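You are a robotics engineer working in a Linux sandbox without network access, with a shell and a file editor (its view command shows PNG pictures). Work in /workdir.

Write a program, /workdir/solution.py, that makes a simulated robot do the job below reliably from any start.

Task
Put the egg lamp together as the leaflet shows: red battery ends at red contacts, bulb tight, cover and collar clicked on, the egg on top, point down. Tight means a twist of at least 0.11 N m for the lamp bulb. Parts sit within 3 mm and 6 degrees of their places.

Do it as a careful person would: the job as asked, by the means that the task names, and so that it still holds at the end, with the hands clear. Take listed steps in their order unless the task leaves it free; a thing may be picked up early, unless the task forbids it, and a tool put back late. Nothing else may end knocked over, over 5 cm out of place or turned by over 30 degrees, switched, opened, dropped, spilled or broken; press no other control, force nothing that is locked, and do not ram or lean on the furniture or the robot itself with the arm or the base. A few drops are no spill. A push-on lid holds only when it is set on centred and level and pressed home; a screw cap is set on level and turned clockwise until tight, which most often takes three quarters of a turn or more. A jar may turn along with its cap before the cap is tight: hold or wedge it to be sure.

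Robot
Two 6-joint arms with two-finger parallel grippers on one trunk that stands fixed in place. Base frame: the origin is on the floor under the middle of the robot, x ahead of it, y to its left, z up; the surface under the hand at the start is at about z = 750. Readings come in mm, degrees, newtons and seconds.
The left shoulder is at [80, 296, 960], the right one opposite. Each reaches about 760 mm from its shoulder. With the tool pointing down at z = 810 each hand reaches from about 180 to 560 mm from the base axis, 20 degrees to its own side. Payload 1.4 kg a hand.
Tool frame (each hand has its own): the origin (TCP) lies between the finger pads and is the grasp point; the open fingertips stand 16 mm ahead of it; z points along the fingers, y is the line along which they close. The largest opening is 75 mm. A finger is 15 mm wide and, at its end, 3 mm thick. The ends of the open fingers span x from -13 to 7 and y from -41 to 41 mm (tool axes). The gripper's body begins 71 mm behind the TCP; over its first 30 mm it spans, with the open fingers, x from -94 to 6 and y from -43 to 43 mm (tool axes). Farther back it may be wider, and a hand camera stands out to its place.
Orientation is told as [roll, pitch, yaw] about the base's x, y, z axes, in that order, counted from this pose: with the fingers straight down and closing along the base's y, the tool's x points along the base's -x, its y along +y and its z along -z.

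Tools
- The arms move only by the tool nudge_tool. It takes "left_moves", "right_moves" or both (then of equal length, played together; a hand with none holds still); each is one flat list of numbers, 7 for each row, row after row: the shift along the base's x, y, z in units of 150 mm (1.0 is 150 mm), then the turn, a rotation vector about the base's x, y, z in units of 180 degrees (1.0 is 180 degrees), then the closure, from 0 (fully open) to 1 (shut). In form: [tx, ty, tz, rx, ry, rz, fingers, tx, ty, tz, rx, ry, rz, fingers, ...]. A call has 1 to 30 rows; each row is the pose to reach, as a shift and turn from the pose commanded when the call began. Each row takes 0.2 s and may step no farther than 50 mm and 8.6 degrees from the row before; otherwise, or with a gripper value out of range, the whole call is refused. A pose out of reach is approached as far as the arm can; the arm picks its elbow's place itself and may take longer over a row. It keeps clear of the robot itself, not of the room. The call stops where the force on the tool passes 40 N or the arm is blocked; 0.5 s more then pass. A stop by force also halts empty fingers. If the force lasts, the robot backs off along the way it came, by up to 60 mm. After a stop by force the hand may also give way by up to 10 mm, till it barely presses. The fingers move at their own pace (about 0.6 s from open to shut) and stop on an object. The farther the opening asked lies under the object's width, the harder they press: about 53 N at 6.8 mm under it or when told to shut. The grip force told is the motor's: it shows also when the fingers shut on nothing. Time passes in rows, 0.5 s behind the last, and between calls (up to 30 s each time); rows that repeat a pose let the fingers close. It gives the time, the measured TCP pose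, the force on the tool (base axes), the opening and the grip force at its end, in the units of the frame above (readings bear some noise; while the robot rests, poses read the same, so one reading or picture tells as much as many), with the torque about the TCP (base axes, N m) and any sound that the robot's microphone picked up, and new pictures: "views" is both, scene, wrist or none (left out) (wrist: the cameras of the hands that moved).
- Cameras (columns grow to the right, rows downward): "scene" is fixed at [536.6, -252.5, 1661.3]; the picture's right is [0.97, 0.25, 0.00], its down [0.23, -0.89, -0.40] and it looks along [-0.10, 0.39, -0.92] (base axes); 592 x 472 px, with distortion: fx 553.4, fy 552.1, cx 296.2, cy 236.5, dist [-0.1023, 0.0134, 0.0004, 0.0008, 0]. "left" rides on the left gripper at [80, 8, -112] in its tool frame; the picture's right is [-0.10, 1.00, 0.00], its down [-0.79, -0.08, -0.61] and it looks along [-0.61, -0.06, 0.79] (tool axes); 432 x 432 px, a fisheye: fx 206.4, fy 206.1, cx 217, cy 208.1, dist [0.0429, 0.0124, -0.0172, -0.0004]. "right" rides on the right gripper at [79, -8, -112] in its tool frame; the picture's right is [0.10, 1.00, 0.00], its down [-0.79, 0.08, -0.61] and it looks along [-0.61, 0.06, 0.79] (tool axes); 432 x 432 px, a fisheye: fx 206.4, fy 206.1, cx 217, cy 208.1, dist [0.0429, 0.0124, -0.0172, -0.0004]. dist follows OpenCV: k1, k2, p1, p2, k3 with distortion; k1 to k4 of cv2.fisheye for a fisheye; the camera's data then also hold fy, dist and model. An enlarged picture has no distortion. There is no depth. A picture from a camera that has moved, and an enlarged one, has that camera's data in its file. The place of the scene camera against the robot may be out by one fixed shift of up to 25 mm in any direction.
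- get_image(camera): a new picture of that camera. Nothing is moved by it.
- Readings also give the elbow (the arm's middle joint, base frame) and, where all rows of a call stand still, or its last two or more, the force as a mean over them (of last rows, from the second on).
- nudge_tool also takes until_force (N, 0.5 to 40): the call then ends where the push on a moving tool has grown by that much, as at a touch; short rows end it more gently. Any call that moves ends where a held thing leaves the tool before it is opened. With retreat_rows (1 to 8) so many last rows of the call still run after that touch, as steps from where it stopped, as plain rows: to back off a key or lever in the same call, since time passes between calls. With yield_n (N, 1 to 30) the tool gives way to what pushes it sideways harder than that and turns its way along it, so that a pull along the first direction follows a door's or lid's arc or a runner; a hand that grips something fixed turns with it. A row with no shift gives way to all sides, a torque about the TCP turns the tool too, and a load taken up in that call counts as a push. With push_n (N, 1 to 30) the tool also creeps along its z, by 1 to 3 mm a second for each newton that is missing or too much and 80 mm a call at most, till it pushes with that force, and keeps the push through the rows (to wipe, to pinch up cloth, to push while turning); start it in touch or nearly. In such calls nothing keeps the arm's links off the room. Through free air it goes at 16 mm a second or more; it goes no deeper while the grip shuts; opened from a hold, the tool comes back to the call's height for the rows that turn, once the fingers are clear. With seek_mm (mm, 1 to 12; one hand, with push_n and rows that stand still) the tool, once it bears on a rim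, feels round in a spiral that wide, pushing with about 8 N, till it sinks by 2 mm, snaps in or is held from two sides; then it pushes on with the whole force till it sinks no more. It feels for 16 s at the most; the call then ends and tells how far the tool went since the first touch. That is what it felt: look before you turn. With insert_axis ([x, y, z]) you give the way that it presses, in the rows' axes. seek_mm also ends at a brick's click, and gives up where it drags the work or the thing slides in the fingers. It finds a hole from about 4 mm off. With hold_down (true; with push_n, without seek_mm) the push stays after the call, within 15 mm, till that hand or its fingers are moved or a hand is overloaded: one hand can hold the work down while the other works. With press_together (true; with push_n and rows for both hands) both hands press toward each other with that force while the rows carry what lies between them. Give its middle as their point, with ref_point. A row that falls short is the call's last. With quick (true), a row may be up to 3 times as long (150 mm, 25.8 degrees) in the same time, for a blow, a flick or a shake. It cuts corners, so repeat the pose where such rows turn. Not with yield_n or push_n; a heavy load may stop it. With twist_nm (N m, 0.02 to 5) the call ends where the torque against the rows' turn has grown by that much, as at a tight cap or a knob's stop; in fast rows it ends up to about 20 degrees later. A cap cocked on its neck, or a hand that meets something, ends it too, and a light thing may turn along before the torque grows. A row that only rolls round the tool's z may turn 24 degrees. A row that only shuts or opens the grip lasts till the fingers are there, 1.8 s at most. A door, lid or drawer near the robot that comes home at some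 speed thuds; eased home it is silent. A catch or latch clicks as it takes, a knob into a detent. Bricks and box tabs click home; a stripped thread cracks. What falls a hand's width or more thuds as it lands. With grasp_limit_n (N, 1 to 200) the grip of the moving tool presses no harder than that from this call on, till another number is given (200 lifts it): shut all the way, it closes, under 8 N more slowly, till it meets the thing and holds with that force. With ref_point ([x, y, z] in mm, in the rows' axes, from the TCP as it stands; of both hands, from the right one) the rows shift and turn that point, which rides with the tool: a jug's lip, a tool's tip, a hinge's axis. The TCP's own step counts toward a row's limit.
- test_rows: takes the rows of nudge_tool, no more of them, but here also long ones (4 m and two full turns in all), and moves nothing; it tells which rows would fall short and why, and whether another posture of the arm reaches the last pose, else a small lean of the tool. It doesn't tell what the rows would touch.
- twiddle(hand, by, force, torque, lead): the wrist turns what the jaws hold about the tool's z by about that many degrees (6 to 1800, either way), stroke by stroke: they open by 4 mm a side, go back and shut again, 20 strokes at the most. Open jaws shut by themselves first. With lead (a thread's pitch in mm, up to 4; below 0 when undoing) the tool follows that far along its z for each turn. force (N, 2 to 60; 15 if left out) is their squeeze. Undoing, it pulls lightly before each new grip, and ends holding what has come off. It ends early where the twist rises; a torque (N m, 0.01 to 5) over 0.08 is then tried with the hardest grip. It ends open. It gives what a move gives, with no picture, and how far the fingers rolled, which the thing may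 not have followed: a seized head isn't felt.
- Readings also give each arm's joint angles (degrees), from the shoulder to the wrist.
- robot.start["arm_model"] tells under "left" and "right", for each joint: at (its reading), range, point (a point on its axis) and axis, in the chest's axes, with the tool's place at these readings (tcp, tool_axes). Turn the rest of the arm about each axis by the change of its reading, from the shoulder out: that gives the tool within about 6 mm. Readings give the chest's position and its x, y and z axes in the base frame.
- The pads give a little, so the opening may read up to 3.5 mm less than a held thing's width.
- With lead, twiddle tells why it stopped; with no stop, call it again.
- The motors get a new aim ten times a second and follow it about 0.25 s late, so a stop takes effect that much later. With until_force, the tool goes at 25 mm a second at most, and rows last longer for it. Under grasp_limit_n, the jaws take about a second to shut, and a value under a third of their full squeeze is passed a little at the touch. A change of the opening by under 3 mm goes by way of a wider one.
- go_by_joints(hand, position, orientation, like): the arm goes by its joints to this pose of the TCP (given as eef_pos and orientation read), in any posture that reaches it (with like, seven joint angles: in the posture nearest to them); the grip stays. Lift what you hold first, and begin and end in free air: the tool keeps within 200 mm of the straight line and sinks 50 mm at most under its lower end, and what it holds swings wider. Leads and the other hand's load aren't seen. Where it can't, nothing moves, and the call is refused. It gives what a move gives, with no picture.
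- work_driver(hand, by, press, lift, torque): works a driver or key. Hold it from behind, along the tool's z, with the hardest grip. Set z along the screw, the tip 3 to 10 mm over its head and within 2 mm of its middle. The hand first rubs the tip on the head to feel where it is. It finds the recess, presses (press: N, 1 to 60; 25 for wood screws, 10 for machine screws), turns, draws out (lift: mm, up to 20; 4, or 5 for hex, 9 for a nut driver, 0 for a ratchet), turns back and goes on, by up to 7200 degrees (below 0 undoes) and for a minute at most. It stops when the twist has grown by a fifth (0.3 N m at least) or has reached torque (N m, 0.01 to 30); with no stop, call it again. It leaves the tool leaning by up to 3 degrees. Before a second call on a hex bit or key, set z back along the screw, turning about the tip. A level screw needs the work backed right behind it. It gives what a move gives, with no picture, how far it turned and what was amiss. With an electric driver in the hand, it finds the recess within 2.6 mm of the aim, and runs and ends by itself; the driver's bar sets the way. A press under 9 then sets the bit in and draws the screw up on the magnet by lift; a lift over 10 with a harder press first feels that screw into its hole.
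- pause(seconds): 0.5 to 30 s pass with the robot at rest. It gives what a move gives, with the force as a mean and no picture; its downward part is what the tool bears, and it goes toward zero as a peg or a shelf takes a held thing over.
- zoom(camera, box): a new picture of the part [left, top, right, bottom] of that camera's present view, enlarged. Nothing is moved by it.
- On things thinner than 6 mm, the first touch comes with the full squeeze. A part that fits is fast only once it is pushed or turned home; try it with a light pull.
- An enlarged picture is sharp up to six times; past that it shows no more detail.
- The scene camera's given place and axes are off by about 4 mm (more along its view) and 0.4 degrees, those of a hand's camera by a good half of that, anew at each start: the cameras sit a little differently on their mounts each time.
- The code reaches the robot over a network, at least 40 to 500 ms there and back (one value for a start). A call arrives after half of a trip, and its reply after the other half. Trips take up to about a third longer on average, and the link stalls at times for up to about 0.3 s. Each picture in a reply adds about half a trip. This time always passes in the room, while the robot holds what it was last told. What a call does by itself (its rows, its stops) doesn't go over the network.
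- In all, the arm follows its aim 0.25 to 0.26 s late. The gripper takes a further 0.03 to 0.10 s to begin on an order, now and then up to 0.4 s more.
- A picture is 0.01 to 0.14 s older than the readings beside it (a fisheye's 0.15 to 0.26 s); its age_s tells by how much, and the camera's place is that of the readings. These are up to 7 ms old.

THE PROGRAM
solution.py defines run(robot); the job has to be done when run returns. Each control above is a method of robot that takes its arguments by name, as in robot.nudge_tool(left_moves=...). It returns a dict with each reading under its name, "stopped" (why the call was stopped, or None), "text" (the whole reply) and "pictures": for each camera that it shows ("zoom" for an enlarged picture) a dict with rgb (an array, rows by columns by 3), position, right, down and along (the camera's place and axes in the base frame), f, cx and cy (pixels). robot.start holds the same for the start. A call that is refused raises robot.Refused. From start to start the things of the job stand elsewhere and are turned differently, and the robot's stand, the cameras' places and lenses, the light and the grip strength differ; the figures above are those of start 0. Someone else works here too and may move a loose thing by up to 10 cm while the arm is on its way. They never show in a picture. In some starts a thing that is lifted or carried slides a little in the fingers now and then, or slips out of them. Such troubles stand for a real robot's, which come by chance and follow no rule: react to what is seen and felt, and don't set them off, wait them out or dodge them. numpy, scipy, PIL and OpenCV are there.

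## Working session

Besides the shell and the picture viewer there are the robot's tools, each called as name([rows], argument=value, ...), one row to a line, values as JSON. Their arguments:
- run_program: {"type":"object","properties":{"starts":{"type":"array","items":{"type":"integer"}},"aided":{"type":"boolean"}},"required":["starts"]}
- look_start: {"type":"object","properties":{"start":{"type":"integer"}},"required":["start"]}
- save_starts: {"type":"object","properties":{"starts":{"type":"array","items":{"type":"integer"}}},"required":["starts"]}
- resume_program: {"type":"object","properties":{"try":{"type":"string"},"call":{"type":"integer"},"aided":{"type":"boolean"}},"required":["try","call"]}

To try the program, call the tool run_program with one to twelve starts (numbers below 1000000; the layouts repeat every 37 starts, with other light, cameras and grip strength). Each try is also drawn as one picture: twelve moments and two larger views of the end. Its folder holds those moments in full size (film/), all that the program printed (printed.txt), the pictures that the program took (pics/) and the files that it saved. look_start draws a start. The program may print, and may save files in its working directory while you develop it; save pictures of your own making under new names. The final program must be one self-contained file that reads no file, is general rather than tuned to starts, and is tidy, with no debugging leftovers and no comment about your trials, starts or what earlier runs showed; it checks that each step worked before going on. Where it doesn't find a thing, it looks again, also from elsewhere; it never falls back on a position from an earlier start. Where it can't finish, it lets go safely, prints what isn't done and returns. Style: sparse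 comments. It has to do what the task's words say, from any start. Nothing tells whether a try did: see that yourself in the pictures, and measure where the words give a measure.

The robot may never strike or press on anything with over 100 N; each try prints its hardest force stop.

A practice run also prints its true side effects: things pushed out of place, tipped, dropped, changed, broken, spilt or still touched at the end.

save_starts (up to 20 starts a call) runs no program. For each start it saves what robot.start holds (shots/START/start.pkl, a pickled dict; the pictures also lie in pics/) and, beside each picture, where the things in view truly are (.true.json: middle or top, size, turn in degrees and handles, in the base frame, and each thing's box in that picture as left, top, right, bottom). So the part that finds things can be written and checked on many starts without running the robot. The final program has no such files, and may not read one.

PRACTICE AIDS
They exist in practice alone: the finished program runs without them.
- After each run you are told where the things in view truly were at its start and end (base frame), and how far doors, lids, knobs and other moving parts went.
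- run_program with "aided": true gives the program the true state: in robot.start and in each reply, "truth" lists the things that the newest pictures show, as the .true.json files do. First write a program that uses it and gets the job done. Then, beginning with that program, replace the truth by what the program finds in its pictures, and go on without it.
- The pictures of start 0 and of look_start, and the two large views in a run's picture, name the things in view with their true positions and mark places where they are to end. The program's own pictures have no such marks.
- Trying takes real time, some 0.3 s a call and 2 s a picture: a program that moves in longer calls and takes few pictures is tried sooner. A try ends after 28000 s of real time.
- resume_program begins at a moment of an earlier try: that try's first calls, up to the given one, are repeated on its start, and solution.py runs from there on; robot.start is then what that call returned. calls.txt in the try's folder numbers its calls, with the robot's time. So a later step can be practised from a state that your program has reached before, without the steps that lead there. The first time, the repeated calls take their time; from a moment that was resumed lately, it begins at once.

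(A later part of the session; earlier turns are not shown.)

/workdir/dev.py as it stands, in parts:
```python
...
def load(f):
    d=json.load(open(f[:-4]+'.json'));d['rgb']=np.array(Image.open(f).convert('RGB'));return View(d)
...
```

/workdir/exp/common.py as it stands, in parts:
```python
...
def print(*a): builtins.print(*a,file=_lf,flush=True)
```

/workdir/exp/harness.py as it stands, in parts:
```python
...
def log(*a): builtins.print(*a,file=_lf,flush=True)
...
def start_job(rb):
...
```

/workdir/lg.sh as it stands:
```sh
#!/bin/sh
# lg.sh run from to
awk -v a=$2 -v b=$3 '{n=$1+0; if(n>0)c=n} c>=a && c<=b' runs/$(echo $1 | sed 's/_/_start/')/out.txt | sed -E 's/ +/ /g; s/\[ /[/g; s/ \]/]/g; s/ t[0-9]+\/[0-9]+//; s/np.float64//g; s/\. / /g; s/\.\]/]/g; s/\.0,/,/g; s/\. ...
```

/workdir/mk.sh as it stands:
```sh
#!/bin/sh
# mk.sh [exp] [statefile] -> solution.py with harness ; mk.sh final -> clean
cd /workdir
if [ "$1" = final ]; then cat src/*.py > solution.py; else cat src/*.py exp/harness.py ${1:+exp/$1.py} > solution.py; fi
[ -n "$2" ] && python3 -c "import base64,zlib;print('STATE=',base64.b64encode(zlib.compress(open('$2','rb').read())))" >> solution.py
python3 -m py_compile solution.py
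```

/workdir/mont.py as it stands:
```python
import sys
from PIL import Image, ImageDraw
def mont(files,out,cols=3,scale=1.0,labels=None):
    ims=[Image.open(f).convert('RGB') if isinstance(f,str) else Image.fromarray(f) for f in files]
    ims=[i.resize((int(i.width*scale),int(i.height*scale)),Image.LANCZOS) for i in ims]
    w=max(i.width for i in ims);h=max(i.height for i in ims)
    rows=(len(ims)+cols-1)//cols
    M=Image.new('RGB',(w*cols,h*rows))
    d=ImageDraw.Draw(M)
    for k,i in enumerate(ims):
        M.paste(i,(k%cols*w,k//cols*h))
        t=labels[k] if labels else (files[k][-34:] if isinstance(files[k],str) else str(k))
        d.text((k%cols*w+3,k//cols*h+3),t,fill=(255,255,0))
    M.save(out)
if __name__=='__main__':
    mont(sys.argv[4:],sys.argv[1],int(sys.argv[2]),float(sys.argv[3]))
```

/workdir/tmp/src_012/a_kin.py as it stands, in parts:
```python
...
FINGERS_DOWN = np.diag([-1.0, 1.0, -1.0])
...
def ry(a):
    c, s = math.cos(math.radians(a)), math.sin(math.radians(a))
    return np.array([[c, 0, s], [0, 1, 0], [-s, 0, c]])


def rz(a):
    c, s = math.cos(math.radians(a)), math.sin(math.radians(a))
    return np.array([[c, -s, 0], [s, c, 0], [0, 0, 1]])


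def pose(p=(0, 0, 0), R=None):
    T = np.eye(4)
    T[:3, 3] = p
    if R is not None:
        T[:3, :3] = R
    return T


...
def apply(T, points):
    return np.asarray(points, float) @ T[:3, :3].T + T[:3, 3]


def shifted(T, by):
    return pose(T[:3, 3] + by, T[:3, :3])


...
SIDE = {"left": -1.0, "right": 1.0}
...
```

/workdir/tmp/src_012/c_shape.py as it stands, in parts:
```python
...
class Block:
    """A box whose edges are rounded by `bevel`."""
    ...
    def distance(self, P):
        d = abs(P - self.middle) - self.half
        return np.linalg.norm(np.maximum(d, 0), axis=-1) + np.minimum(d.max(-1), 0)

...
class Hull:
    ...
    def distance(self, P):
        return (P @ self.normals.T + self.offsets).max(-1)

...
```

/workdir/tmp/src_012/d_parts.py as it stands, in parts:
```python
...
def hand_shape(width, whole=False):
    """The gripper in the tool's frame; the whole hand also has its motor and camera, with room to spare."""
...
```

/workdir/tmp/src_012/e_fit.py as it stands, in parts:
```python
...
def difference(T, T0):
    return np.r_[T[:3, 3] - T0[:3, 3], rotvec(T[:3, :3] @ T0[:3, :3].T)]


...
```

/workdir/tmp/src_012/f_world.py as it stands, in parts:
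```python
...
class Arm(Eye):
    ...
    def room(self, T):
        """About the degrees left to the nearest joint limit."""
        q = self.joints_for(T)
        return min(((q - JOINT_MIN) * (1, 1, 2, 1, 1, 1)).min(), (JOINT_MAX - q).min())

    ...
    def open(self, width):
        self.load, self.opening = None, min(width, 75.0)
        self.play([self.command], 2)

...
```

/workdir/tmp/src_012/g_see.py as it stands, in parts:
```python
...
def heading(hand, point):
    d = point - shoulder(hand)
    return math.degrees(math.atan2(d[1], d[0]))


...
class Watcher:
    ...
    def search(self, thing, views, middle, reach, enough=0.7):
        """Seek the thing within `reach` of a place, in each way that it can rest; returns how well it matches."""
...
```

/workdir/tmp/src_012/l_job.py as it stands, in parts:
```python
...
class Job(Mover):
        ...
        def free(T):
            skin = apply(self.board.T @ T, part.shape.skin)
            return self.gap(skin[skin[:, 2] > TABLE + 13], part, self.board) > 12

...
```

View /workdir/tmp/a.png

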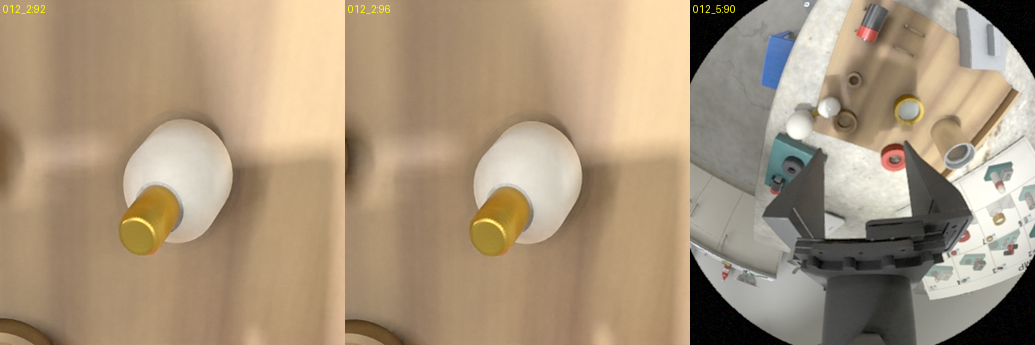

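```bash
cd /workdir && cat > exp/e9.py <<'E'
import re
def experiment(robot):
    j,_=start_job(robot)
    out=[]
    for arm in (j.right,j.left):
        s=SIDE[arm.name]
        for y in ((-120,-40,40,120) if s>0 else (-40,60,160,300,420)):
          for z in (770,810,900):
            for tilt in (-15,10,35):
              for spin in (-100,-70,-35,0,35,70,100):
                Ts=[]
                for x in np.arange(400,130,-10):
                    p=np.array([x,y,z],float)
                    T=pose(p,rz(heading(arm.name,p))@ry(-tilt)@rz(spin)@FINGERS_DOWN)
                    if arm.room(T)>2:Ts.append(T)
                    elif Ts:break
                if len(Ts)<2 or np.random.rand()>(0.8 if s>0 else 0.4):continue
                rows=[np.r_[difference(T,arm.command)/np.repeat([150,180],3),0.4] for T in Ts]
                try:r=robot.robot.test_rows(**{arm.name+'_moves':np.ravel(rows).tolist()});t=r['text']
                except robot.Refused as e:t='REF '+str(e)
                out.append((arm.name,y,z,tilt,spin,Ts,t));log(arm.name,y,z,tilt,spin,Ts[0][0,3],len(Ts),t[:300].replace('\n','|'))
    pickle.dump(out,open('probe.pkl','wb'))
E
./mk.sh e9
```

```text
(no output)
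```

run_program(starts=[7], aided=true)

```text
start 7: the program ran to its end; ended at 77 s after 327 calls; force stops 0; side effects: none; picture: runs/013_start7/film.png
truly, at the start (base frame, mm): egg lamp base middle [653.0, -72.0, 774.0], turned -102.0 degrees; battery middle [257.0, 42.0, 774.0], turned -47.0 degrees; battery middle [301.0, 83.0, 774.0], turned -47.0 degrees; lamp chimney middle [530.0, 84.0, 797.0], turned -33.0 degrees; lens middle [361.0, 38.0, 769.0], turned 60.0 degrees; white duck egg middle [378.0, -63.0, 790.0], turned -47.0 degrees; battery cover middle [374.0, 251.0, 781.0], turned 20.0 degrees; lamp bulb middle [323.0, -36.0, 784.0], turned -35.0 degrees; rubber collar middle [448.0, 1.0, 769.0], turned -47.0 degrees; lamp parts board middle [397.0, 63.0, 765.0], turned -47.0 degrees; egg lamp leaflet middle [732.0, 234.0, 883.0], turned -54.0 degrees
truly, at the end (base frame, mm): egg lamp base middle [653.0, -72.0, 774.0], turned -102.0 degrees; battery middle [257.0, 42.0, 774.0], turned -47.0 degrees; battery middle [301.0, 83.0, 774.0], turned -47.0 degrees; lamp chimney middle [530.0, 84.0, 797.0], turned -33.0 degrees; lens middle [361.0, 38.0, 769.0], turned 60.0 degrees; white duck egg middle [378.0, -63.0, 790.0], turned -47.0 degrees; battery cover middle [374.0, 251.0, 781.0], turned 20.0 degrees; lamp bulb middle [323.0, -36.0, 784.0], turned -35.0 degrees; rubber collar middle [448.0, 1.0, 769.0], turned -47.0 degrees; lamp parts board middle [397.0, 63.0, 765.0], turned -47.0 degrees; egg lamp leaflet middle [732.0, 234.0, 883.0], turned -54.0 degrees
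```

```bash
cd /workdir && sed -n '60,66p' runs/013_start7/out.txt | cut -c1-330; python3 - <<'E'
import pickle,re,collections
o=pickle.load(open('runs/013_start7/probe.pkl','rb'))
c=collections.Counter()
for *a,t in o:
    for m in set(re.findall(r'row \d+: ([^;]*);',t)):c[a[0],m]+=1
print(c)
print([t for *a,t in o if 'body' in t][3])
E
```

```text
right -40 770 10 -70 400.0 27 right hand would fall short: row 24, 25, 26, 27 (row 24: the arm would meet the robot's body; short by 12.0 mm and 2.0 degrees; no clear posture reaches the last pose from here)
right -40 770 10 -35 400.0 27 right hand would fall short: row 21, 22, 23, 24, 25, 26, 27 (row 21: the arm would meet the robot's body; short by 4.0 mm and 1.0 degrees; no clear posture reaches the last pose from here)
right -40 770 10 0 400.0 27 right hand would fall short: row 19, 20, 21, 22, 23, 24, 25, 26, 27 (row 19: the arm would meet the robot's body; short by 7.0 mm and 1.0 degrees; no clear posture reaches the last pose from here)
right -40 770 10 35 400.0 27 right hand would fall short: row 18, 19, 20, 21, 22, 23, 24, 25, 26, 27 (row 18: the arm would meet the robot's body; short by 7.0 mm and 1.0 degrees; no clear posture reaches the last pose from here)
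right -40 770 10 70 400.0 27 right hand would fall short: row 15, 16, 17, 18, 19, 20, 21, 22, 23, 24, 25, 26, 27 (row 15: the arm would meet the robot's body; short by 12.0 mm and 2.0 degrees; no clear posture reaches the last pose from here)
right -40 770 10 100 400.0 27 right hand would fall short: row 13, 14, 15, 16, 17, 18, 19, 20, 21, 22, 23, 24, 25, 26, 27 (row 13: the arm would meet the robot's body; short by 4.0 mm and 0.0 degrees; no clear posture reaches the last pose from here)
right -40 770 35 -70 400.0 27 right hand would fall short: row 11, 12, 13, 14, 15, 16, 17, 18, 19, 20, 21, 22, 23, 24, 25, 26, 27 (row 11: the arm would meet the robot's body; short by 5.0 mm and 1.0 degrees; no clear posture reaches the last pose from here)
Counter({('right', "the arm would meet the robot's body"): 111, ('left', "the arm would meet the robot's body"): 68, ('left', 'the arm would meet the other arm'): 33, ('right', 'the arm would meet the other arm'): 27})
right hand would fall short: row 20, 21, 22, 23, 24, 25, 26, 27 (row 20: the arm would meet the robot's body; short by 7.0 mm and 1.0 degrees; no clear posture reaches the last pose from here)
```

```bash
cd /workdir && cat > t6.py <<'E'
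from dev import *
import re
from scipy.optimize import least_squares
o=pickle.load(open('runs/013_start7/probe.pkl','rb'))
skin=hand_shape(45,True).skin
D=[];free=[]
for name,y,z,tilt,spin,Ts,t in o:
    m=re.search(r"row (\d+): the arm would meet the robot's body; short by ([\d.]+) mm",t)
    if m and int(m[1])>1:
        T=shifted(Ts[int(m[1])-1],(min(float(m[2]),10),0,0));D.append((name,y,z,tilt,spin,T))
    elif 'short' not in t: free.append(Ts[-1])
def dist(p,T):
    return Block((-300,-p[1],p[2]),(p[0],p[1],p[3])).distance(apply(T,skin)).min()
for name,y,z,tilt,spin,T in D[::5]:
    P=apply(T,skin)
    print(name,y,z,tilt,spin,round(T[0,3]),[round(P[(P[:,2]>a)&(P[:,2]<a+30),0].min(initial=999)) for a in range(780,1020,30)])
for z0,z1 in ((800,900),(860,920),(700,940)):
    r=least_squares(lambda p:[dist(p,d[-1])-p[4] for d in D],[150,400,z0,z1,10.],loss='soft_l1',f_scale=5,diff_step=1e-2);print(r.x,np.percentile(r.fun,[0,5,25,50,75,95,100]),np.percentile([dist(r.x,T)-r.x[4] for T in free],[0,5,25]))
E
./py t6.py
```

```text
right -120 770 -15 -100 205 [179, 176, 117, 119, 125, 185, 189, 999]
right -120 770 10 -100 223 [179, 166, 114, 110, 107, 152, 162, 999]
right -120 770 35 -100 270 [194, 142, 127, 117, 136, 179, 218, 999]
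right -120 810 -15 -100 200 [176, 175, 171, 119, 109, 115, 118, 184]
right -120 810 -15 70 234 [205, 194, 177, 153, 158, 165, 170, 175]
right -120 810 10 35 234 [205, 191, 172, 169, 166, 161, 157, 156]
right -120 810 35 -35 303 [295, 151, 135, 127, 148, 207, 196, 208]
right -40 770 -15 -100 200 [177, 174, 98, 99, 103, 179, 182, 999]
right -40 770 10 -70 180 [169, 162, 56, 53, 53, 154, 155, 999]
right -40 770 10 100 284 [206, 164, 161, 158, 153, 150, 170, 999]
right -40 810 -15 -100 199 [178, 177, 173, 104, 97, 101, 103, 181]
right -40 810 10 -100 210 [187, 178, 164, 90, 88, 85, 102, 153]
right -40 810 35 -100 226 [197, 169, 156, 83, 72, 80, 111, 174]
right -40 810 35 70 286 [249, 206, 164, 149, 139, 123, 118, 159]
right 40 770 10 -100 207 [175, 165, 85, 82, 81, 157, 164, 999]
right 40 770 10 100 280 [203, 163, 160, 158, 154, 151, 166, 999]
right 40 770 35 35 259 [189, 178, 168, 157, 147, 137, 135, 224]
right 40 810 10 -70 175 [168, 166, 162, 53, 52, 50, 85, 152]
right 40 810 35 -100 216 [191, 167, 157, 75, 66, 73, 99, 174]
right 40 810 35 70 289 [251, 212, 165, 152, 143, 130, 126, 164]
right 120 770 35 -35 280 [144, 135, 129, 167, 199, 192, 225, 269]
right 120 810 10 -100 200 [181, 175, 163, 77, 75, 74, 86, 156]
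left 60 770 10 -100 284 [206, 164, 161, 158, 153, 150, 171, 999]
left 60 770 35 -35 250 [174, 164, 150, 140, 130, 126, 125, 214]
left 60 810 35 -35 247 [215, 176, 165, 152, 138, 127, 124, 122]
left 160 770 -15 100 207 [179, 176, 130, 132, 139, 187, 192, 999]
left 160 770 35 35 315 [150, 138, 139, 180, 206, 206, 242, 289]
left 160 810 10 -100 280 [245, 220, 165, 159, 155, 151, 147, 145]
left 160 810 35 35 310 [300, 152, 134, 134, 154, 203, 202, 214]
left 300 770 10 -70 237 [185, 170, 148, 142, 140, 149, 166, 999]
left 300 770 35 35 310 [143, 129, 148, 179, 163, 190, 233, 277]
left 300 810 -15 70 208 [179, 180, 177, 172, 163, 169, 175, 200]
left 300 900 35 35 255 [999, 999, 999, 231, 94, 74, 80, 120]
left 420 770 10 35 234 [187, 170, 148, 143, 146, 154, 152, 999]
left 420 810 10 -35 167 [154, 149, 144, 37, 33, 30, 124, 121]
left 420 900 35 0 248 [999, 999, 999, 227, 94, 78, 86, 118]
[263.67 446.15 881.66 890.37  -4.24] [-0.11 -0.1  -0.08 -0.05 -0.    0.29  0.93] [-0.11 -0.11 -0.09]
[225.97 423.65 906.5  904.87  -0.53] [-0.27 -0.27 -0.21 -0.16 -0.01  0.58  3.83] [-0.28 -0.28 -0.26]
[203.4  465.27 719.29 883.81 -37.69] [-34.68 -22.82  -4.75  -0.3    7.63  20.34  64.37] [-5.1  17.48 26.36]
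```

```bash
cd /workdir && cat >> t6.py <<'E'
print()
skin=skin[skin[:,0]<12]
for z0,z1 in ((700,900),(850,880),(860,900),(880,900),(880,920),(860,920),(900,920),(880,940),(900,940),(920,960)):
    v=[]
    for d in D:
        P=apply(d[-1],skin);v.append(P[(P[:,2]>z0)&(P[:,2]<z1),0].min(initial=999))
    print(z0,z1,np.percentile(v,[0,5,25,50,75,95,100]))
E
./py t6.py | tail -10
```

```text
700 900 [ 99.53 125.53 155.32 162.05 169.03 225.26 238.76]
850 880 [106.61 134.27 158.84 164.78 173.88 234.78 999.  ]
860 900 [ 99.53 126.69 155.32 162.19 171.73 225.26 238.76]
880 900 [ 99.53 126.69 155.67 162.19 174.31 225.26 238.76]
880 920 [ 84.72 119.06 148.26 159.52 172.16 211.39 227.66]
860 920 [ 84.72 119.06 146.55 159.52 171.11 211.39 227.66]
900 920 [ 84.72 119.68 148.99 159.64 175.91 211.39 227.66]
880 940 [ 32.91 109.91 141.88 157.77 171.73 204.99 227.55]
900 940 [ 32.91 112.48 141.88 157.8  175.75 204.99 227.55]
920 960 [ 20.07 114.22 139.84 156.39 177.34 202.57 230.37]
```

```bash
cd /workdir && cat >> t6.py <<'E'
print('X')
for d in D:
    P=apply(d[-1],skin);v=P[(P[:,2]>800)&(P[:,2]<920),0].min(initial=999)
    if v>172:print(*d[:5],round(d[-1][0,3]),round(v),end=' | ')
E
./py t6.py | tail -1
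```

```text
right -120 770 -15 35 217 173 | right -120 770 10 0 237 174 | right -120 770 35 -70 306 184 | right -120 770 35 -35 310 214 | right -120 810 35 -35 303 228 | right -120 810 35 0 280 182 | right -40 770 35 -70 305 204 | right -40 810 -15 35 225 173 | right -40 810 35 -35 286 216 | right 40 770 35 -100 277 178 | right 40 770 35 -70 299 217 | right 40 770 35 -35 290 209 | right 40 810 35 -35 277 209 | right 120 770 35 -100 275 188 | right 120 770 35 -70 296 228 | right 120 770 35 -35 280 203 | left 60 770 35 35 304 215 | left 60 770 35 70 306 200 | left 60 810 35 35 290 220 | left 160 770 35 35 315 206 | left 160 770 35 70 305 172 | left 160 810 35 0 296 197 | left 160 810 35 35 310 223 | left 300 770 -15 -70 210 174 | left 300 770 35 0 319 204 | left 300 810 -15 -35 197 174 | left 300 810 -15 35 197 174 | left 300 900 35 35 255 208 | left 420 770 10 0 245 186 | left 420 810 35 0 310 211 | left 420 900 35 0 248 212 | 
```

```bash
cd /workdir && cat >> t6.py <<'E'
print()
skin=hand_shape(45,True).skin
for x,z1 in ((170,820),(170,835),(175,850),(175,865)):
    B=Block((-200,-480,600),(x,480,z1))
    v=[B.distance(apply(d[-1],skin)).min() for d in D if d[2]<900];w=[B.distance(apply(T,skin)).min() for T in free]
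    print(x,z1,np.percentile(v,[0,5,25,50,75,95,100]),np.percentile(w,[0,5,25]))
E
./py t6.py | tail -4; cat t3.py; cat dev.py
```

```text
170 820 [-36.36 -17.03  -0.81   3.33  12.    29.49  46.88] [ 9.12 31.31 52.48]
170 835 [-41.7  -22.06  -6.53  -2.18   6.44  22.69  32.31] [-4.18 22.62 37.48]
175 850 [-53.73 -32.05 -14.31  -8.56  -1.39   8.87  16.95] [-9.18  9.31 22.48]
175 865 [-53.73 -37.01 -23.56 -12.12  -4.07   1.7    8.13] [-19.9    0.79   7.48]
# planner feasibility on saved layouts, with true places
import sys
from dev import *
def world(s):
    st=pickle.load(open(f'shots/{s}/start.pkl','rb'))
    class R: start=st
    j=Job(R)
    def flat(t):return pose(t['centre'][:2]+[750],rz(t['yaw']))
    for th in (j.board,j.base,j.scale):
        t=tr(s,th.name)
        if t:th.T=flat(t[0])
    j.table_edge=pose((170,30,750),rz(-45))
    j.table_edge=pose(apply(j.board.T,(0,-205,0)),rz(-45))
    k=0
    for p in j.parts:
        t=tr(s,p.name)
        if not t: print('missing',p.name);continue
        t=t[k if p.name=='battery' else 0] if p.name!='egg' else tr(s,'duck egg')[0];k+=p.name=='battery'
        p.T=pose(t['centre'],rz(t['yaw'])@(ry(90) if p.name=='battery' else ry(t['tilt']) if p.name=='egg' else np.eye(3)))
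    j.redness={1:-1,-1:1}
    return j
def show(t): return f'{t.cost:.1f} {t.arm and t.arm.name[0]} lean {t.arm and round(tilt_of(t.pick.hold))}'
if __name__=='__main__':
  for s in map(int,sys.argv[1:]):
    j=world(s);t0=time.time()
    c,w=j.base_way(j.others(j.base));fc,fw=j.base_way(j.others(j.base,*j.parts));w=fw if fc<c-2.5 else w
    print(s,'cost %.1f %.1f'%(c,fc),'from',j.base.T[:2,3].round(),round(yaw_of(j.base.T)),'to',w[-1][:2,3].round(),round(yaw_of(w[-1])),'sock',round(span('right',apply(j.base.T,SOCKET))),round(span('right',apply(w[-1],SOCKET))),'t%.0f'%(time.time()-t0))
    j.base.T=w[-1];out=[]
    if fc<c-2.5: j.parts[6].T=j.board.T@pose(EGG_RING+38.5*UP)
    for p,home in j.steps():
        t0=time.time();t=j.transfer(p,p.T,j.base.T@home);o=f'{p.name} {show(t)}'
        if t.cost>4:
            R=[(j.transfer(p,p.T,j.board.T@pl),j.transfer(p,j.board.T@pl,j.base.T@home)) for pl in j.resting_places(p)]
            if R: a,b=min(R,key=lambda r:r[0].cost+r[1].cost);o+=f' [relay {show(a)} + {show(b)}]'
        if p.name=='bulb':
            p.T=j.base.T@home;st,sw=j.longest_stroke(j.right,p);o+=f' sweep {sw} lean {tilt_of(st.hold):.0f}'
        out.append(o+' t%.0f'%(time.time()-t0));p.T=j.base.T@home;j.mounted[p]=home
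    print('   ','; '.join(out),flush=True)
import glob,json,pickle,os,sys,time
from PIL import Image
from scipy import optimize
for f in sorted(glob.glob('/workdir/src/*.py')): exec(compile(open(f).read(),f,'exec'))
from mont import mont
np.set_printoptions(precision=2,suppress=True,linewidth=200)
def load(f):
    d=json.load(open(f[:-4]+'.json'));d['rgb']=np.array(Image.open(f).convert('RGB'));return View(d)
def truths(s):
    seen={}
    for c in('scene','left','right'):
        for t in json.load(open(f'/workdir/shots/{s}/pics/000_{c}.true.json'))['things']: seen[(t['name'],tuple(t['centre']))]=t
    return list(seen.values())
def tr(s,name): return [t for t in truths(s) if t['name'].endswith(name)]
def bright(im,g=0.6):
    im=im/max(1,np.percentile(im,99.5));return (np.clip(im,0,1)**g*255).astype(np.uint8)
def grid(im,k=2,step=20,box=None):
    x0,y0=(0,0) if box is None else box[:2]
    if box is not None: im=im[box[1]:box[3],box[0]:box[2]]
    im=cv2.resize(bright(im),None,fx=k,fy=k,interpolation=cv2.INTER_CUBIC)
    for x in range(-(x0%step),im.shape[1]//k,step):
        cv2.putText(im,str(x+x0),(x*k,26),0,0.35,(0,255,255))
        for y in range(-(y0%step),im.shape[0]//k,step): cv2.circle(im,(x*k+k//2,y*k+k//2),1,(0,255,255),-1)
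    for y in range(-(y0%step),im.shape[0]//k,step): cv2.putText(im,str(y+y0),(0,y*k),0,0.35,(0,255,255))
    return im
def draw(v,items,k=2,crop=None):
    im=cv2.resize(bright(v.rgb),None,fx=k,fy=k,interpolation=cv2.INTER_CUBIC);U=[]
    for it in items:
        sh,T=it[:2]
        P,t=outline(v,sh,T,(list(it[2]) if len(it)>2 else [])+v.screens)
        if not len(P):continue
        u,n=normals(v,T,P,t);o,w=edge_offsets(v,u,n,1.0);U.append(u)
        for p,ww in zip(u,w): cv2.circle(im,tuple(int(x) for x in((p+.5)*k-.5)*8),10,(0,255,0) if ww>.4 else(255,0,255),-1,cv2.LINE_AA,3)
    if crop and U:
        U=np.concatenate(U);c=(U.min(0)+U.max(0))/2*k;r=(U.max(0)-U.min(0)).max()/2*k*1.15
        im=cv2.resize(cv2.getRectSubPix(im,(int(2*r),int(2*r)),tuple(c)),(crop,crop),interpolation=cv2.INTER_AREA)
    return im

def rough(v,sh,T,reach=35,yaws=(0,),prior=None,top=6,tilts=((0,0),)):
    mm=norm(T[:3,3]-v.T[:3,3])/v.f[0];S=lattice(reach,max(0.8,2.5*mm))
    Ts=[pose(T[:3,3]+unit(T[:3,3]-v.T[:3,3])*dz,rot([a,b,0])@rz(y)@T[:3,:3]) for y in yaws for dz in(-16,-8,0,8,16) for a,b in tilts]
    sc=sweep(v,sh,Ts,S,2.5);o=np.argsort(-sc.max(1))[:top]
    return max((refine([v],sh,shifted(Ts[i],S[sc[i].argmax()]),spread(10,5) if prior is None else prior,sigmas=(12,8,5,3,2,1.4,1)) for i in o),key=lambda f:f.score)
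import inspect
from scipy.spatial import cKDTree
def defaults(make): return {k:v.default for k,v in inspect.signature(make).parameters.items()}
def tune(make,par,obs,fixed=(),sigmas=(4,3,2,2,1.4,1.4,1),prior=None,sd=2.0):
    free=[k for k in par if k not in fixed];par=dict(par);p0=dict(par);prior=spread(10,3) if prior is None else prior
    for sg in sigmas:
        sh=make(**par);alt=[make(**{**par,k:par[k]+.2}) for k in free];K=len(free);N=K+6*len(obs)
        H=np.zeros((N,N));g=np.zeros(N);H[:K,:K]=np.eye(K)/sd**2;g[:K]=[(p0[k]-par[k])/sd**2 for k in free];sc=[]
        for i,(v,T) in enumerate(obs):
            P,t=outline(v,sh,T,v.screens);u,n=normals(v,T,P,t);o,w=edge_offsets(v,u,n,sg);W=apply(T,P);sc.append(w.mean())
            J=np.stack([((v.project(W+.1*e)-u)*n).sum(-1)*10 for e in np.eye(3)],-1);J=np.c_[J,np.cross(W-T[:3,3],J)*math.pi/180]
            D=[]
            for a in alt:
                P2,t2=a.edges(apply(inv(T),v.T[:3,3]));u2,n2=normals(v,T,P2,t2)
                d,j=cKDTree(np.c_[P2,n2*6]).query(np.c_[P,n*6])
                x=((u2[j]-u)*unit(n+n2[j])).sum(-1)/.2;x[(d>3)|(abs(x)>2.2*np.linalg.norm(J[:,:3],axis=1))]=0;D.append(x)
            J=np.c_[np.array(D).T,J];ix=np.r_[:K,K+6*i:K+6*i+6]
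            H[np.ix_(ix,ix)]+=J.T@(J*w[:,None])/4;g[ix]+=J.T@(w*o)/4;H[K+6*i:K+6*i+6,K+6*i:K+6*i+6]+=prior
        x=np.linalg.solve(H,g)
        for k,d in zip(free,x):par[k]+=d
        for i,o in enumerate(obs):o[1]=refine([o[0]],make(**par),stepped(o[1],x[K+6*i:K+6*i+6]),prior,sigmas=(sg,)).T
    print(np.array(sc),', '.join(f'{k}={v:.2f}' for k,v in par.items()),flush=True)
    return par
def runlog(d):
    "list of (name,kw,reply,{cam:View}) with pictures attached"
    L=pickle.load(open(d+'/log.pkl','rb'));out=[]
    files={c:sorted(glob.glob(f'{d}/pics/*_{c}.png'),key=lambda f:int(f.split('/')[-1].split('_')[0])) for c in('left','right','scene','zoom')};k={c:0 for c in files}
    for n,kw,r in L:
        V={}
        for c in r['pictures']:
            V[c]=files[c][k[c]];k[c]+=1
        out.append((n,kw,r,V))
    return out
def read(r,h): return pose(r[h+'_eef_pos'],Rotation.from_euler('xyz',r[h+'_orientation'],degrees=True).as_matrix()@FINGERS_DOWN)
```

```bash
cd /workdir && cat > chk.py <<'E'
import sys,glob,re,numpy as np,collections
np.set_printoptions(precision=1,suppress=True,linewidth=200)
H={'battery':43,'cover':54.5,'chimney':67,'lens':106,'collar':117.5,'egg':147,'bulb':0}
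D=collections.defaultdict(list);S=collections.defaultdict(list)
for f in [f for a in sys.argv[1:] for f in sorted(glob.glob(f'runs/{a}_start*/out.txt'))]:
    for l in open(f):
        m=re.search(r'CHECK (\w+) \[(.*?)\] \[(.*?)\]',l)
        if m:
            p=np.array(m[2].split(),float);a=np.array(m[3].split(),float);n=m[1]
            D[n].append([abs(abs(p[0])-42),abs(abs(p[1])-22*(n=='battery')),p[2]-H[n],np.hypot(a[1],a[2 if n=='battery' else 0])])
        m=re.search(r'sight \w+ (\w+) (\w+) \[([\d.]+)',l)
        if m:S[m[1]].append(float(m[3]))
        m=re.search(r' load (\w+) \[([\d.]+)',l)
        if m:S['load'].append(float(m[2]))
for n,v in D.items():
    v=np.array(v);print(n,len(v),'xy',np.sort(np.hypot(v[:,0],v[:,1]))[-4:],'y',np.sort(v[:,1])[-2:],'z',np.sort(v[:,2])[[0,1,-2,-1]],'tilt',np.sort(v[:,3])[-4:])
for n,v in S.items():print(n,len(v),sorted(v)[:7],np.median(v))
E
python3 chk.py 012; ./lg.sh 012_13 247 256 200; grep -h "heard" runs/012_start*/out.txt | sed -E 's/.*heard/heard/' | cut -c1-60| sort | uniq -c
```

```text
battery 28 xy [2.5 3.1 3.5 7.5] y [1.3 1.6] z [-1.7 -1.5  2.6  2.7] tilt [3.5 3.7 5.3 7. ]
cover 11 xy [1.5 1.6 1.7 1.9] y [0.8 1.6] z [0.1 0.2 1.8 1.9] tilt [0.4 0.6 0.7 3.4]
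bulb 71 xy [1.6 1.6 1.8 2.1] y [1.  1.1] z [55.7 56.8 66.3 66.6] tilt [1.8 5.3 5.6 9.3]
chimney 11 xy [0.8 0.8 1.6 1.8] y [1.5 1.5] z [-3.1 -2.7  0.7  0.7] tilt [2.2 3.7 4.2 6.1]
lens 10 xy [1.8 1.9 2.1 2.3] y [2.1 2.3] z [-1.4 -1.3 -0.4 -0.2] tilt [0.3 0.4 0.5 3.4]
collar 10 xy [0.6 0.8 1.1 1.6] y [1.1 1.6] z [-0.9 -0.2  0.6  0.7] tilt [0.3 0.3 0.4 0.4]
egg 10 xy [0.8 0.9 0.9 0.9] y [0.8 0.8] z [0.7 0.8 1.2 1.6] tilt [0.8 0.9 1.2 1.7]
board 172 [0.56, 0.58, 0.58, 0.58, 0.6, 0.61, 0.61] 0.745
base 504 [0.0, 0.0, 0.0, 0.12, 0.18, 0.19, 0.28] 0.81
battery 88 [0.63, 0.65, 0.7, 0.7, 0.71, 0.72, 0.72] 0.8
load 336 [0.65, 0.65, 0.67, 0.68, 0.69, 0.69, 0.69] 0.87
cover 47 [0.67, 0.67, 0.69, 0.7, 0.7, 0.71, 0.71] 0.8
bulb 211 [0.74, 0.75, 0.76, 0.77, 0.78, 0.79, 0.79] 0.92
chimney 41 [0.54, 0.63, 0.64, 0.68, 0.7, 0.72, 0.74] 0.86
lens 33 [0.54, 0.79, 0.85, 0.86, 0.86, 0.87, 0.87] 0.89
collar 34 [0.78, 0.79, 0.81, 0.82, 0.82, 0.82, 0.83] 0.885
egg 46 [0.61, 0.69, 0.73, 0.77, 0.77, 0.79, 0.81] 0.92
247 l 26 at [236.6 449.2 978.6] q [-30 -3 108 70 90 -49] lag [0.8 0.3 0.9 0.5 -0.3 0.4] F [1.5, 0, -0.7] w 72.5 0.1 
 248 stock [0.79, 0.64, 0.61, 0.74]
 248 TAKE lens left 47 cost 0.7 lean 20 tilt 22 65
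249 l 12 at [332.1 381.6 803.2] q [-17 14 134 15 77 -48] lag [-2.1 2.1 1.4 0 0.4 0.2] F [0.5, 0.5, 0.7] w 65.5 0.2 
 250 sight left lens True [0.92] d[1.3 -0.6 4.5 -11.1 -5.9 -1.1] |err [-0.1 2 -0.9] tilt 12.8 true [375, 378, 766] t14 y166.0
 250 TROUBLE the lens has moved
252 l 3 at [332.3 382.7 803.6] q [-18 14 134 15 77 -48] lag [-0.6 0.9 0.8 -0 -0 0.2] F [-1.3, -0.1, -0.3] w 65.5 0.1 
 253 TAKE lens left 47 cost 0.7 lean 20 tilt 10 65
255 l 28 at [346.8 368.6 808.9] q [-16 17 126 30 100 91] lag [0.3 0.5 1 -0.1 0.1 -0.1] F [-0.4, 0.5, 1.1] w 65.5 0.0 
 256 sight left lens True [0.9] d[-0.9 -0 -0.6 0.1 -0.1 0.1] |err [-0.8 2 -1.3] tilt 12.8 true [375, 378, 766] t14 y166.0
     21 heard: snap
```

```bash
cd /workdir && grep -h -E "CHECK (bulb|chimney|lens)" runs/012_start*/out.txt -H | python3 -c "
import sys,re,numpy as np
for l in sys.stdin:
    m=re.search(r'CHECK (\w+) \[(.*?)\] \[(.*?)\]',l);a=np.array(m[3].split(),float);p=np.array(m[2].split(),float)
    if np.hypot(a[0],a[1])>3 or np.hypot(p[0]-42,p[1])>1.9:print(re.sub(' +',' ',l[5:]).strip()[:170])
"; grep -E "sight \w+ base False" runs/012_start*/out.txt | cut -c5-120; ./lg.sh 012_0 150 162 200
```

```text
012_start0/out.txt: 158 CHECK bulb [42.2 -0.8 64.6] [-0.9 5.5 57. ] TRUE [([42.5, 0.4, 65.0], 0, -78.0)]
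012_start0/out.txt: 160 CHECK bulb [42.1 -0.6 66.6] [-1. 9.2 56.5] TRUE [([42.5, 0.4, 65.0], 0, -78.0)]
012_start1/out.txt: 258 CHECK chimney [42.4 -0.2 66.2] [-4.2 0.3 57.1] TRUE [([41.1, 0.0, 67.0], 0, 47.0)]
012_start12/out.txt: 341 CHECK lens [ 42.3 -2.3 105.3] [ 0.1 0.3 57.3] TRUE [([42.6, 0.2, 106.0], 0, 168.0)]
012_start14/out.txt: 283 CHECK chimney [42.4 1.5 63.9] [-1.2 -6. 57. ] TRUE [([42.0, -0.2, 67.0], 0, -49.0)]
012_start14/out.txt: 285 CHECK chimney [43. 1.5 64.3] [-1.7 -3.3 57.2] TRUE [([42.0, -0.2, 67.0], 0, -49.0)]
012_start3/out.txt: 297 CHECK lens [ 41.7 -2.1 104.7] [ 0.3 0.4 57.3] TRUE [([41.8, 0.7, 106.0], 0, -173.0)]
012_start6/out.txt: 188 CHECK bulb [41.9 -0.3 64.9] [ 5.2 -1.1 57.1] TRUE [([41.9, 0.2, 63.0], 0, -25.0)]
012_start6/out.txt: 280 CHECK lens [ 40.5 -1.2 105.6] [ 0.3 0.1 57.3] TRUE [([40.8, -1.5, 106.0], 0, -110.0)]
012_start8/out.txt: 247 CHECK bulb [43.8 1.1 56.8] [-1.2 -0.7 57.3] TRUE [([41.7, 0.0, 58.0], 0, 131.0)]
012_start8/out.txt: 336 CHECK lens [ 43.4 1. 104.6] [ 1.5 3.1 57.2] TRUE [([41.7, -1.4, 106.0], 0, -27.0)]
/012_start12/out.txt:   9 sight left base False [0.0] d[0. 0. 0. 0. 0. 0.] |err [-0.2  0.9  0.5] tilt 0.0 true [708.
/012_start12/out.txt:   45 sight right base False [0.18, 0.17, 0.16] d[ 1.3  4.9 -1.9  0.1  0.6  1.6] |err [28.8 76.
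/012_start14/out.txt:   9 sight left base False [0.19] d[-0.7 -0.4 -0.3  0.   0.1  0.6] |err [-1.2  0.6  0.5] tilt 0
/012_start4/out.txt:   9 sight left base False [0.0] d[0. 0. 0. 0. 0. 0.] |err [-2.2  0.8  0.5] tilt 0.0 true [642.0
/012_start4/out.txt:   26 sight right base False [0.12, 0.12, 0.12] d[-3.4  1.2 -0.1  0.1  0.1 -1.4] |err [ 92.8 -25
/012_start8/out.txt:   9 sight left base False [0.0] d[0. 0. 0. 0. 0. 0.] |err [-0.8 -0.4  0.5] tilt 0.0 true [695.0
/012_start8/out.txt:   26 sight right base False [0.28, 0.28, 0.28] d[-10.7   0.6  -1.4   0.    0.2   0.5] |err [45.
150 r 2 at [452.3 -117.6 846.5] q [24 52 60 65 91 -4] lag [-1.7 -0.1 0.2 0.2 -0 -0.1] F [0.3, 0.4, -0.7] w 28.3 25.5 
 151 load True [0.9] d[-0.1 -0.1 -0.1 -0.2 0.6 0] in hand [2.9 -0 15.3] [-9.9 -0.4 -56.4] |err [5.8 1.1 0] tilt 0.6 true [463, -118, 831] t1 y34.0
 151 sight right base True [0.84, 0.84, 0.84] d[0 1 -0 -0.1 0 0.1] |err [5.1 1.8 0.4] tilt 0.0 true [482, -156, 774] t0 y113.0
152 r 1 at [451.2 -117 842.8] q [24 51 62 64 91 -5] lag [-2.7 -0.5 -1.5 0.1 0.4 0] F [1.3, 0.7, 0.3] w 28.3 25.9 
153 r 4 at [452.3 -116.6 835.6] q [24 52 63 62 91 -4] lag [-1.6 -0.1 1.2 0.2 0.1 -0] F [0.1, 0.3, -0.3] w 28.3 25.1 
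154 r 3 at [453.5 -116.1 829.5] q [24 52 63 62 91 -4] lag [-0.3 0.5 2 0.2 0.1 -0] F [0.7, 0, 2.7] w 28.3 24.8 
 154 SET bulb at [42.7 0.1 64.1] want [42 0 64]
155 r 3 at [453.6 -116.1 829.8] q [24 52 63 61 91 -4] lag [0.1 0 0.3 0 -0.1 -0] F [-0.3, -0.1, 0.6] w 28.2 25.3 
156 r 1 at [453.6 -116 829.8] q [24 52 63 61 91 -4] lag [0.1 0.1 0.3 0 -0.1 -0] F [0, 0.2, 0.2] w 48.4 0.0 
157 r 7 at [447.3 -118.1 860.4] q [24 49 61 66 91 -5] lag [-0.8 0.2 -3.3 -0 0.1 0.1] F [0.2, 0.2, 0] w 48.4 0.0 
 158 sight right base True [0.82, 0.82, 0.82] d[-0.3 0.3 0.4 -0 -0 0] |err [4.8 2.1 0.4] tilt 0.0 true [482, -156, 774] t0 y113.0
 158 sight right bulb True [0.77, 0.77, 0.76] d[0.9 -0.1 0.2 2.8 -4.7 -0] |err [5.1 1.9 -0.5] tilt 5.6 true [465, -117, 815] t0 y35.0
 158 CHECK bulb [42.2 -0.8 64.6] [-0.9 5.5 57] TRUE [([42.5, 0.4, 65], 0, -78.0)]
159 r 7 at [449.7 -108.9 918.7] q [25 37 70 59 91 -5] lag [-0.4 -0.1 -3 -0.1 0.2 -0.1] F [2.2, 0, 0.3] w 48.4 0.0 
 160 sight right base True [0.87, 0.87] d[-0.5 -0.9 0.1 -0.1 -0 -0.1] |err [4.2 1.4 0.4] tilt 0.0 true [482, -156, 774] t0 y113.0
 160 sight right bulb True [0.88] d[-0.2 -0.1 2.1 1.6 -3.4 -0] |err [4.5 1.1 1.5] tilt 9.3 true [465, -117, 815] t0 y35.0
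 160 CHECK bulb [42.1 -0.6 66.6] [-1 9.2 56.5] TRUE [([42.5, 0.4, 65], 0, -78.0)]
 160 TROUBLE the bulb does not sit right
161 r 3 at [449 -109 916.6] q [25 37 71 59 91 -5] lag [-1.3 -0.5 -1.9 -0.1 0.1 -0.1] F [-0.3, -0.5, -0.3] w 48.4 0.0 
```

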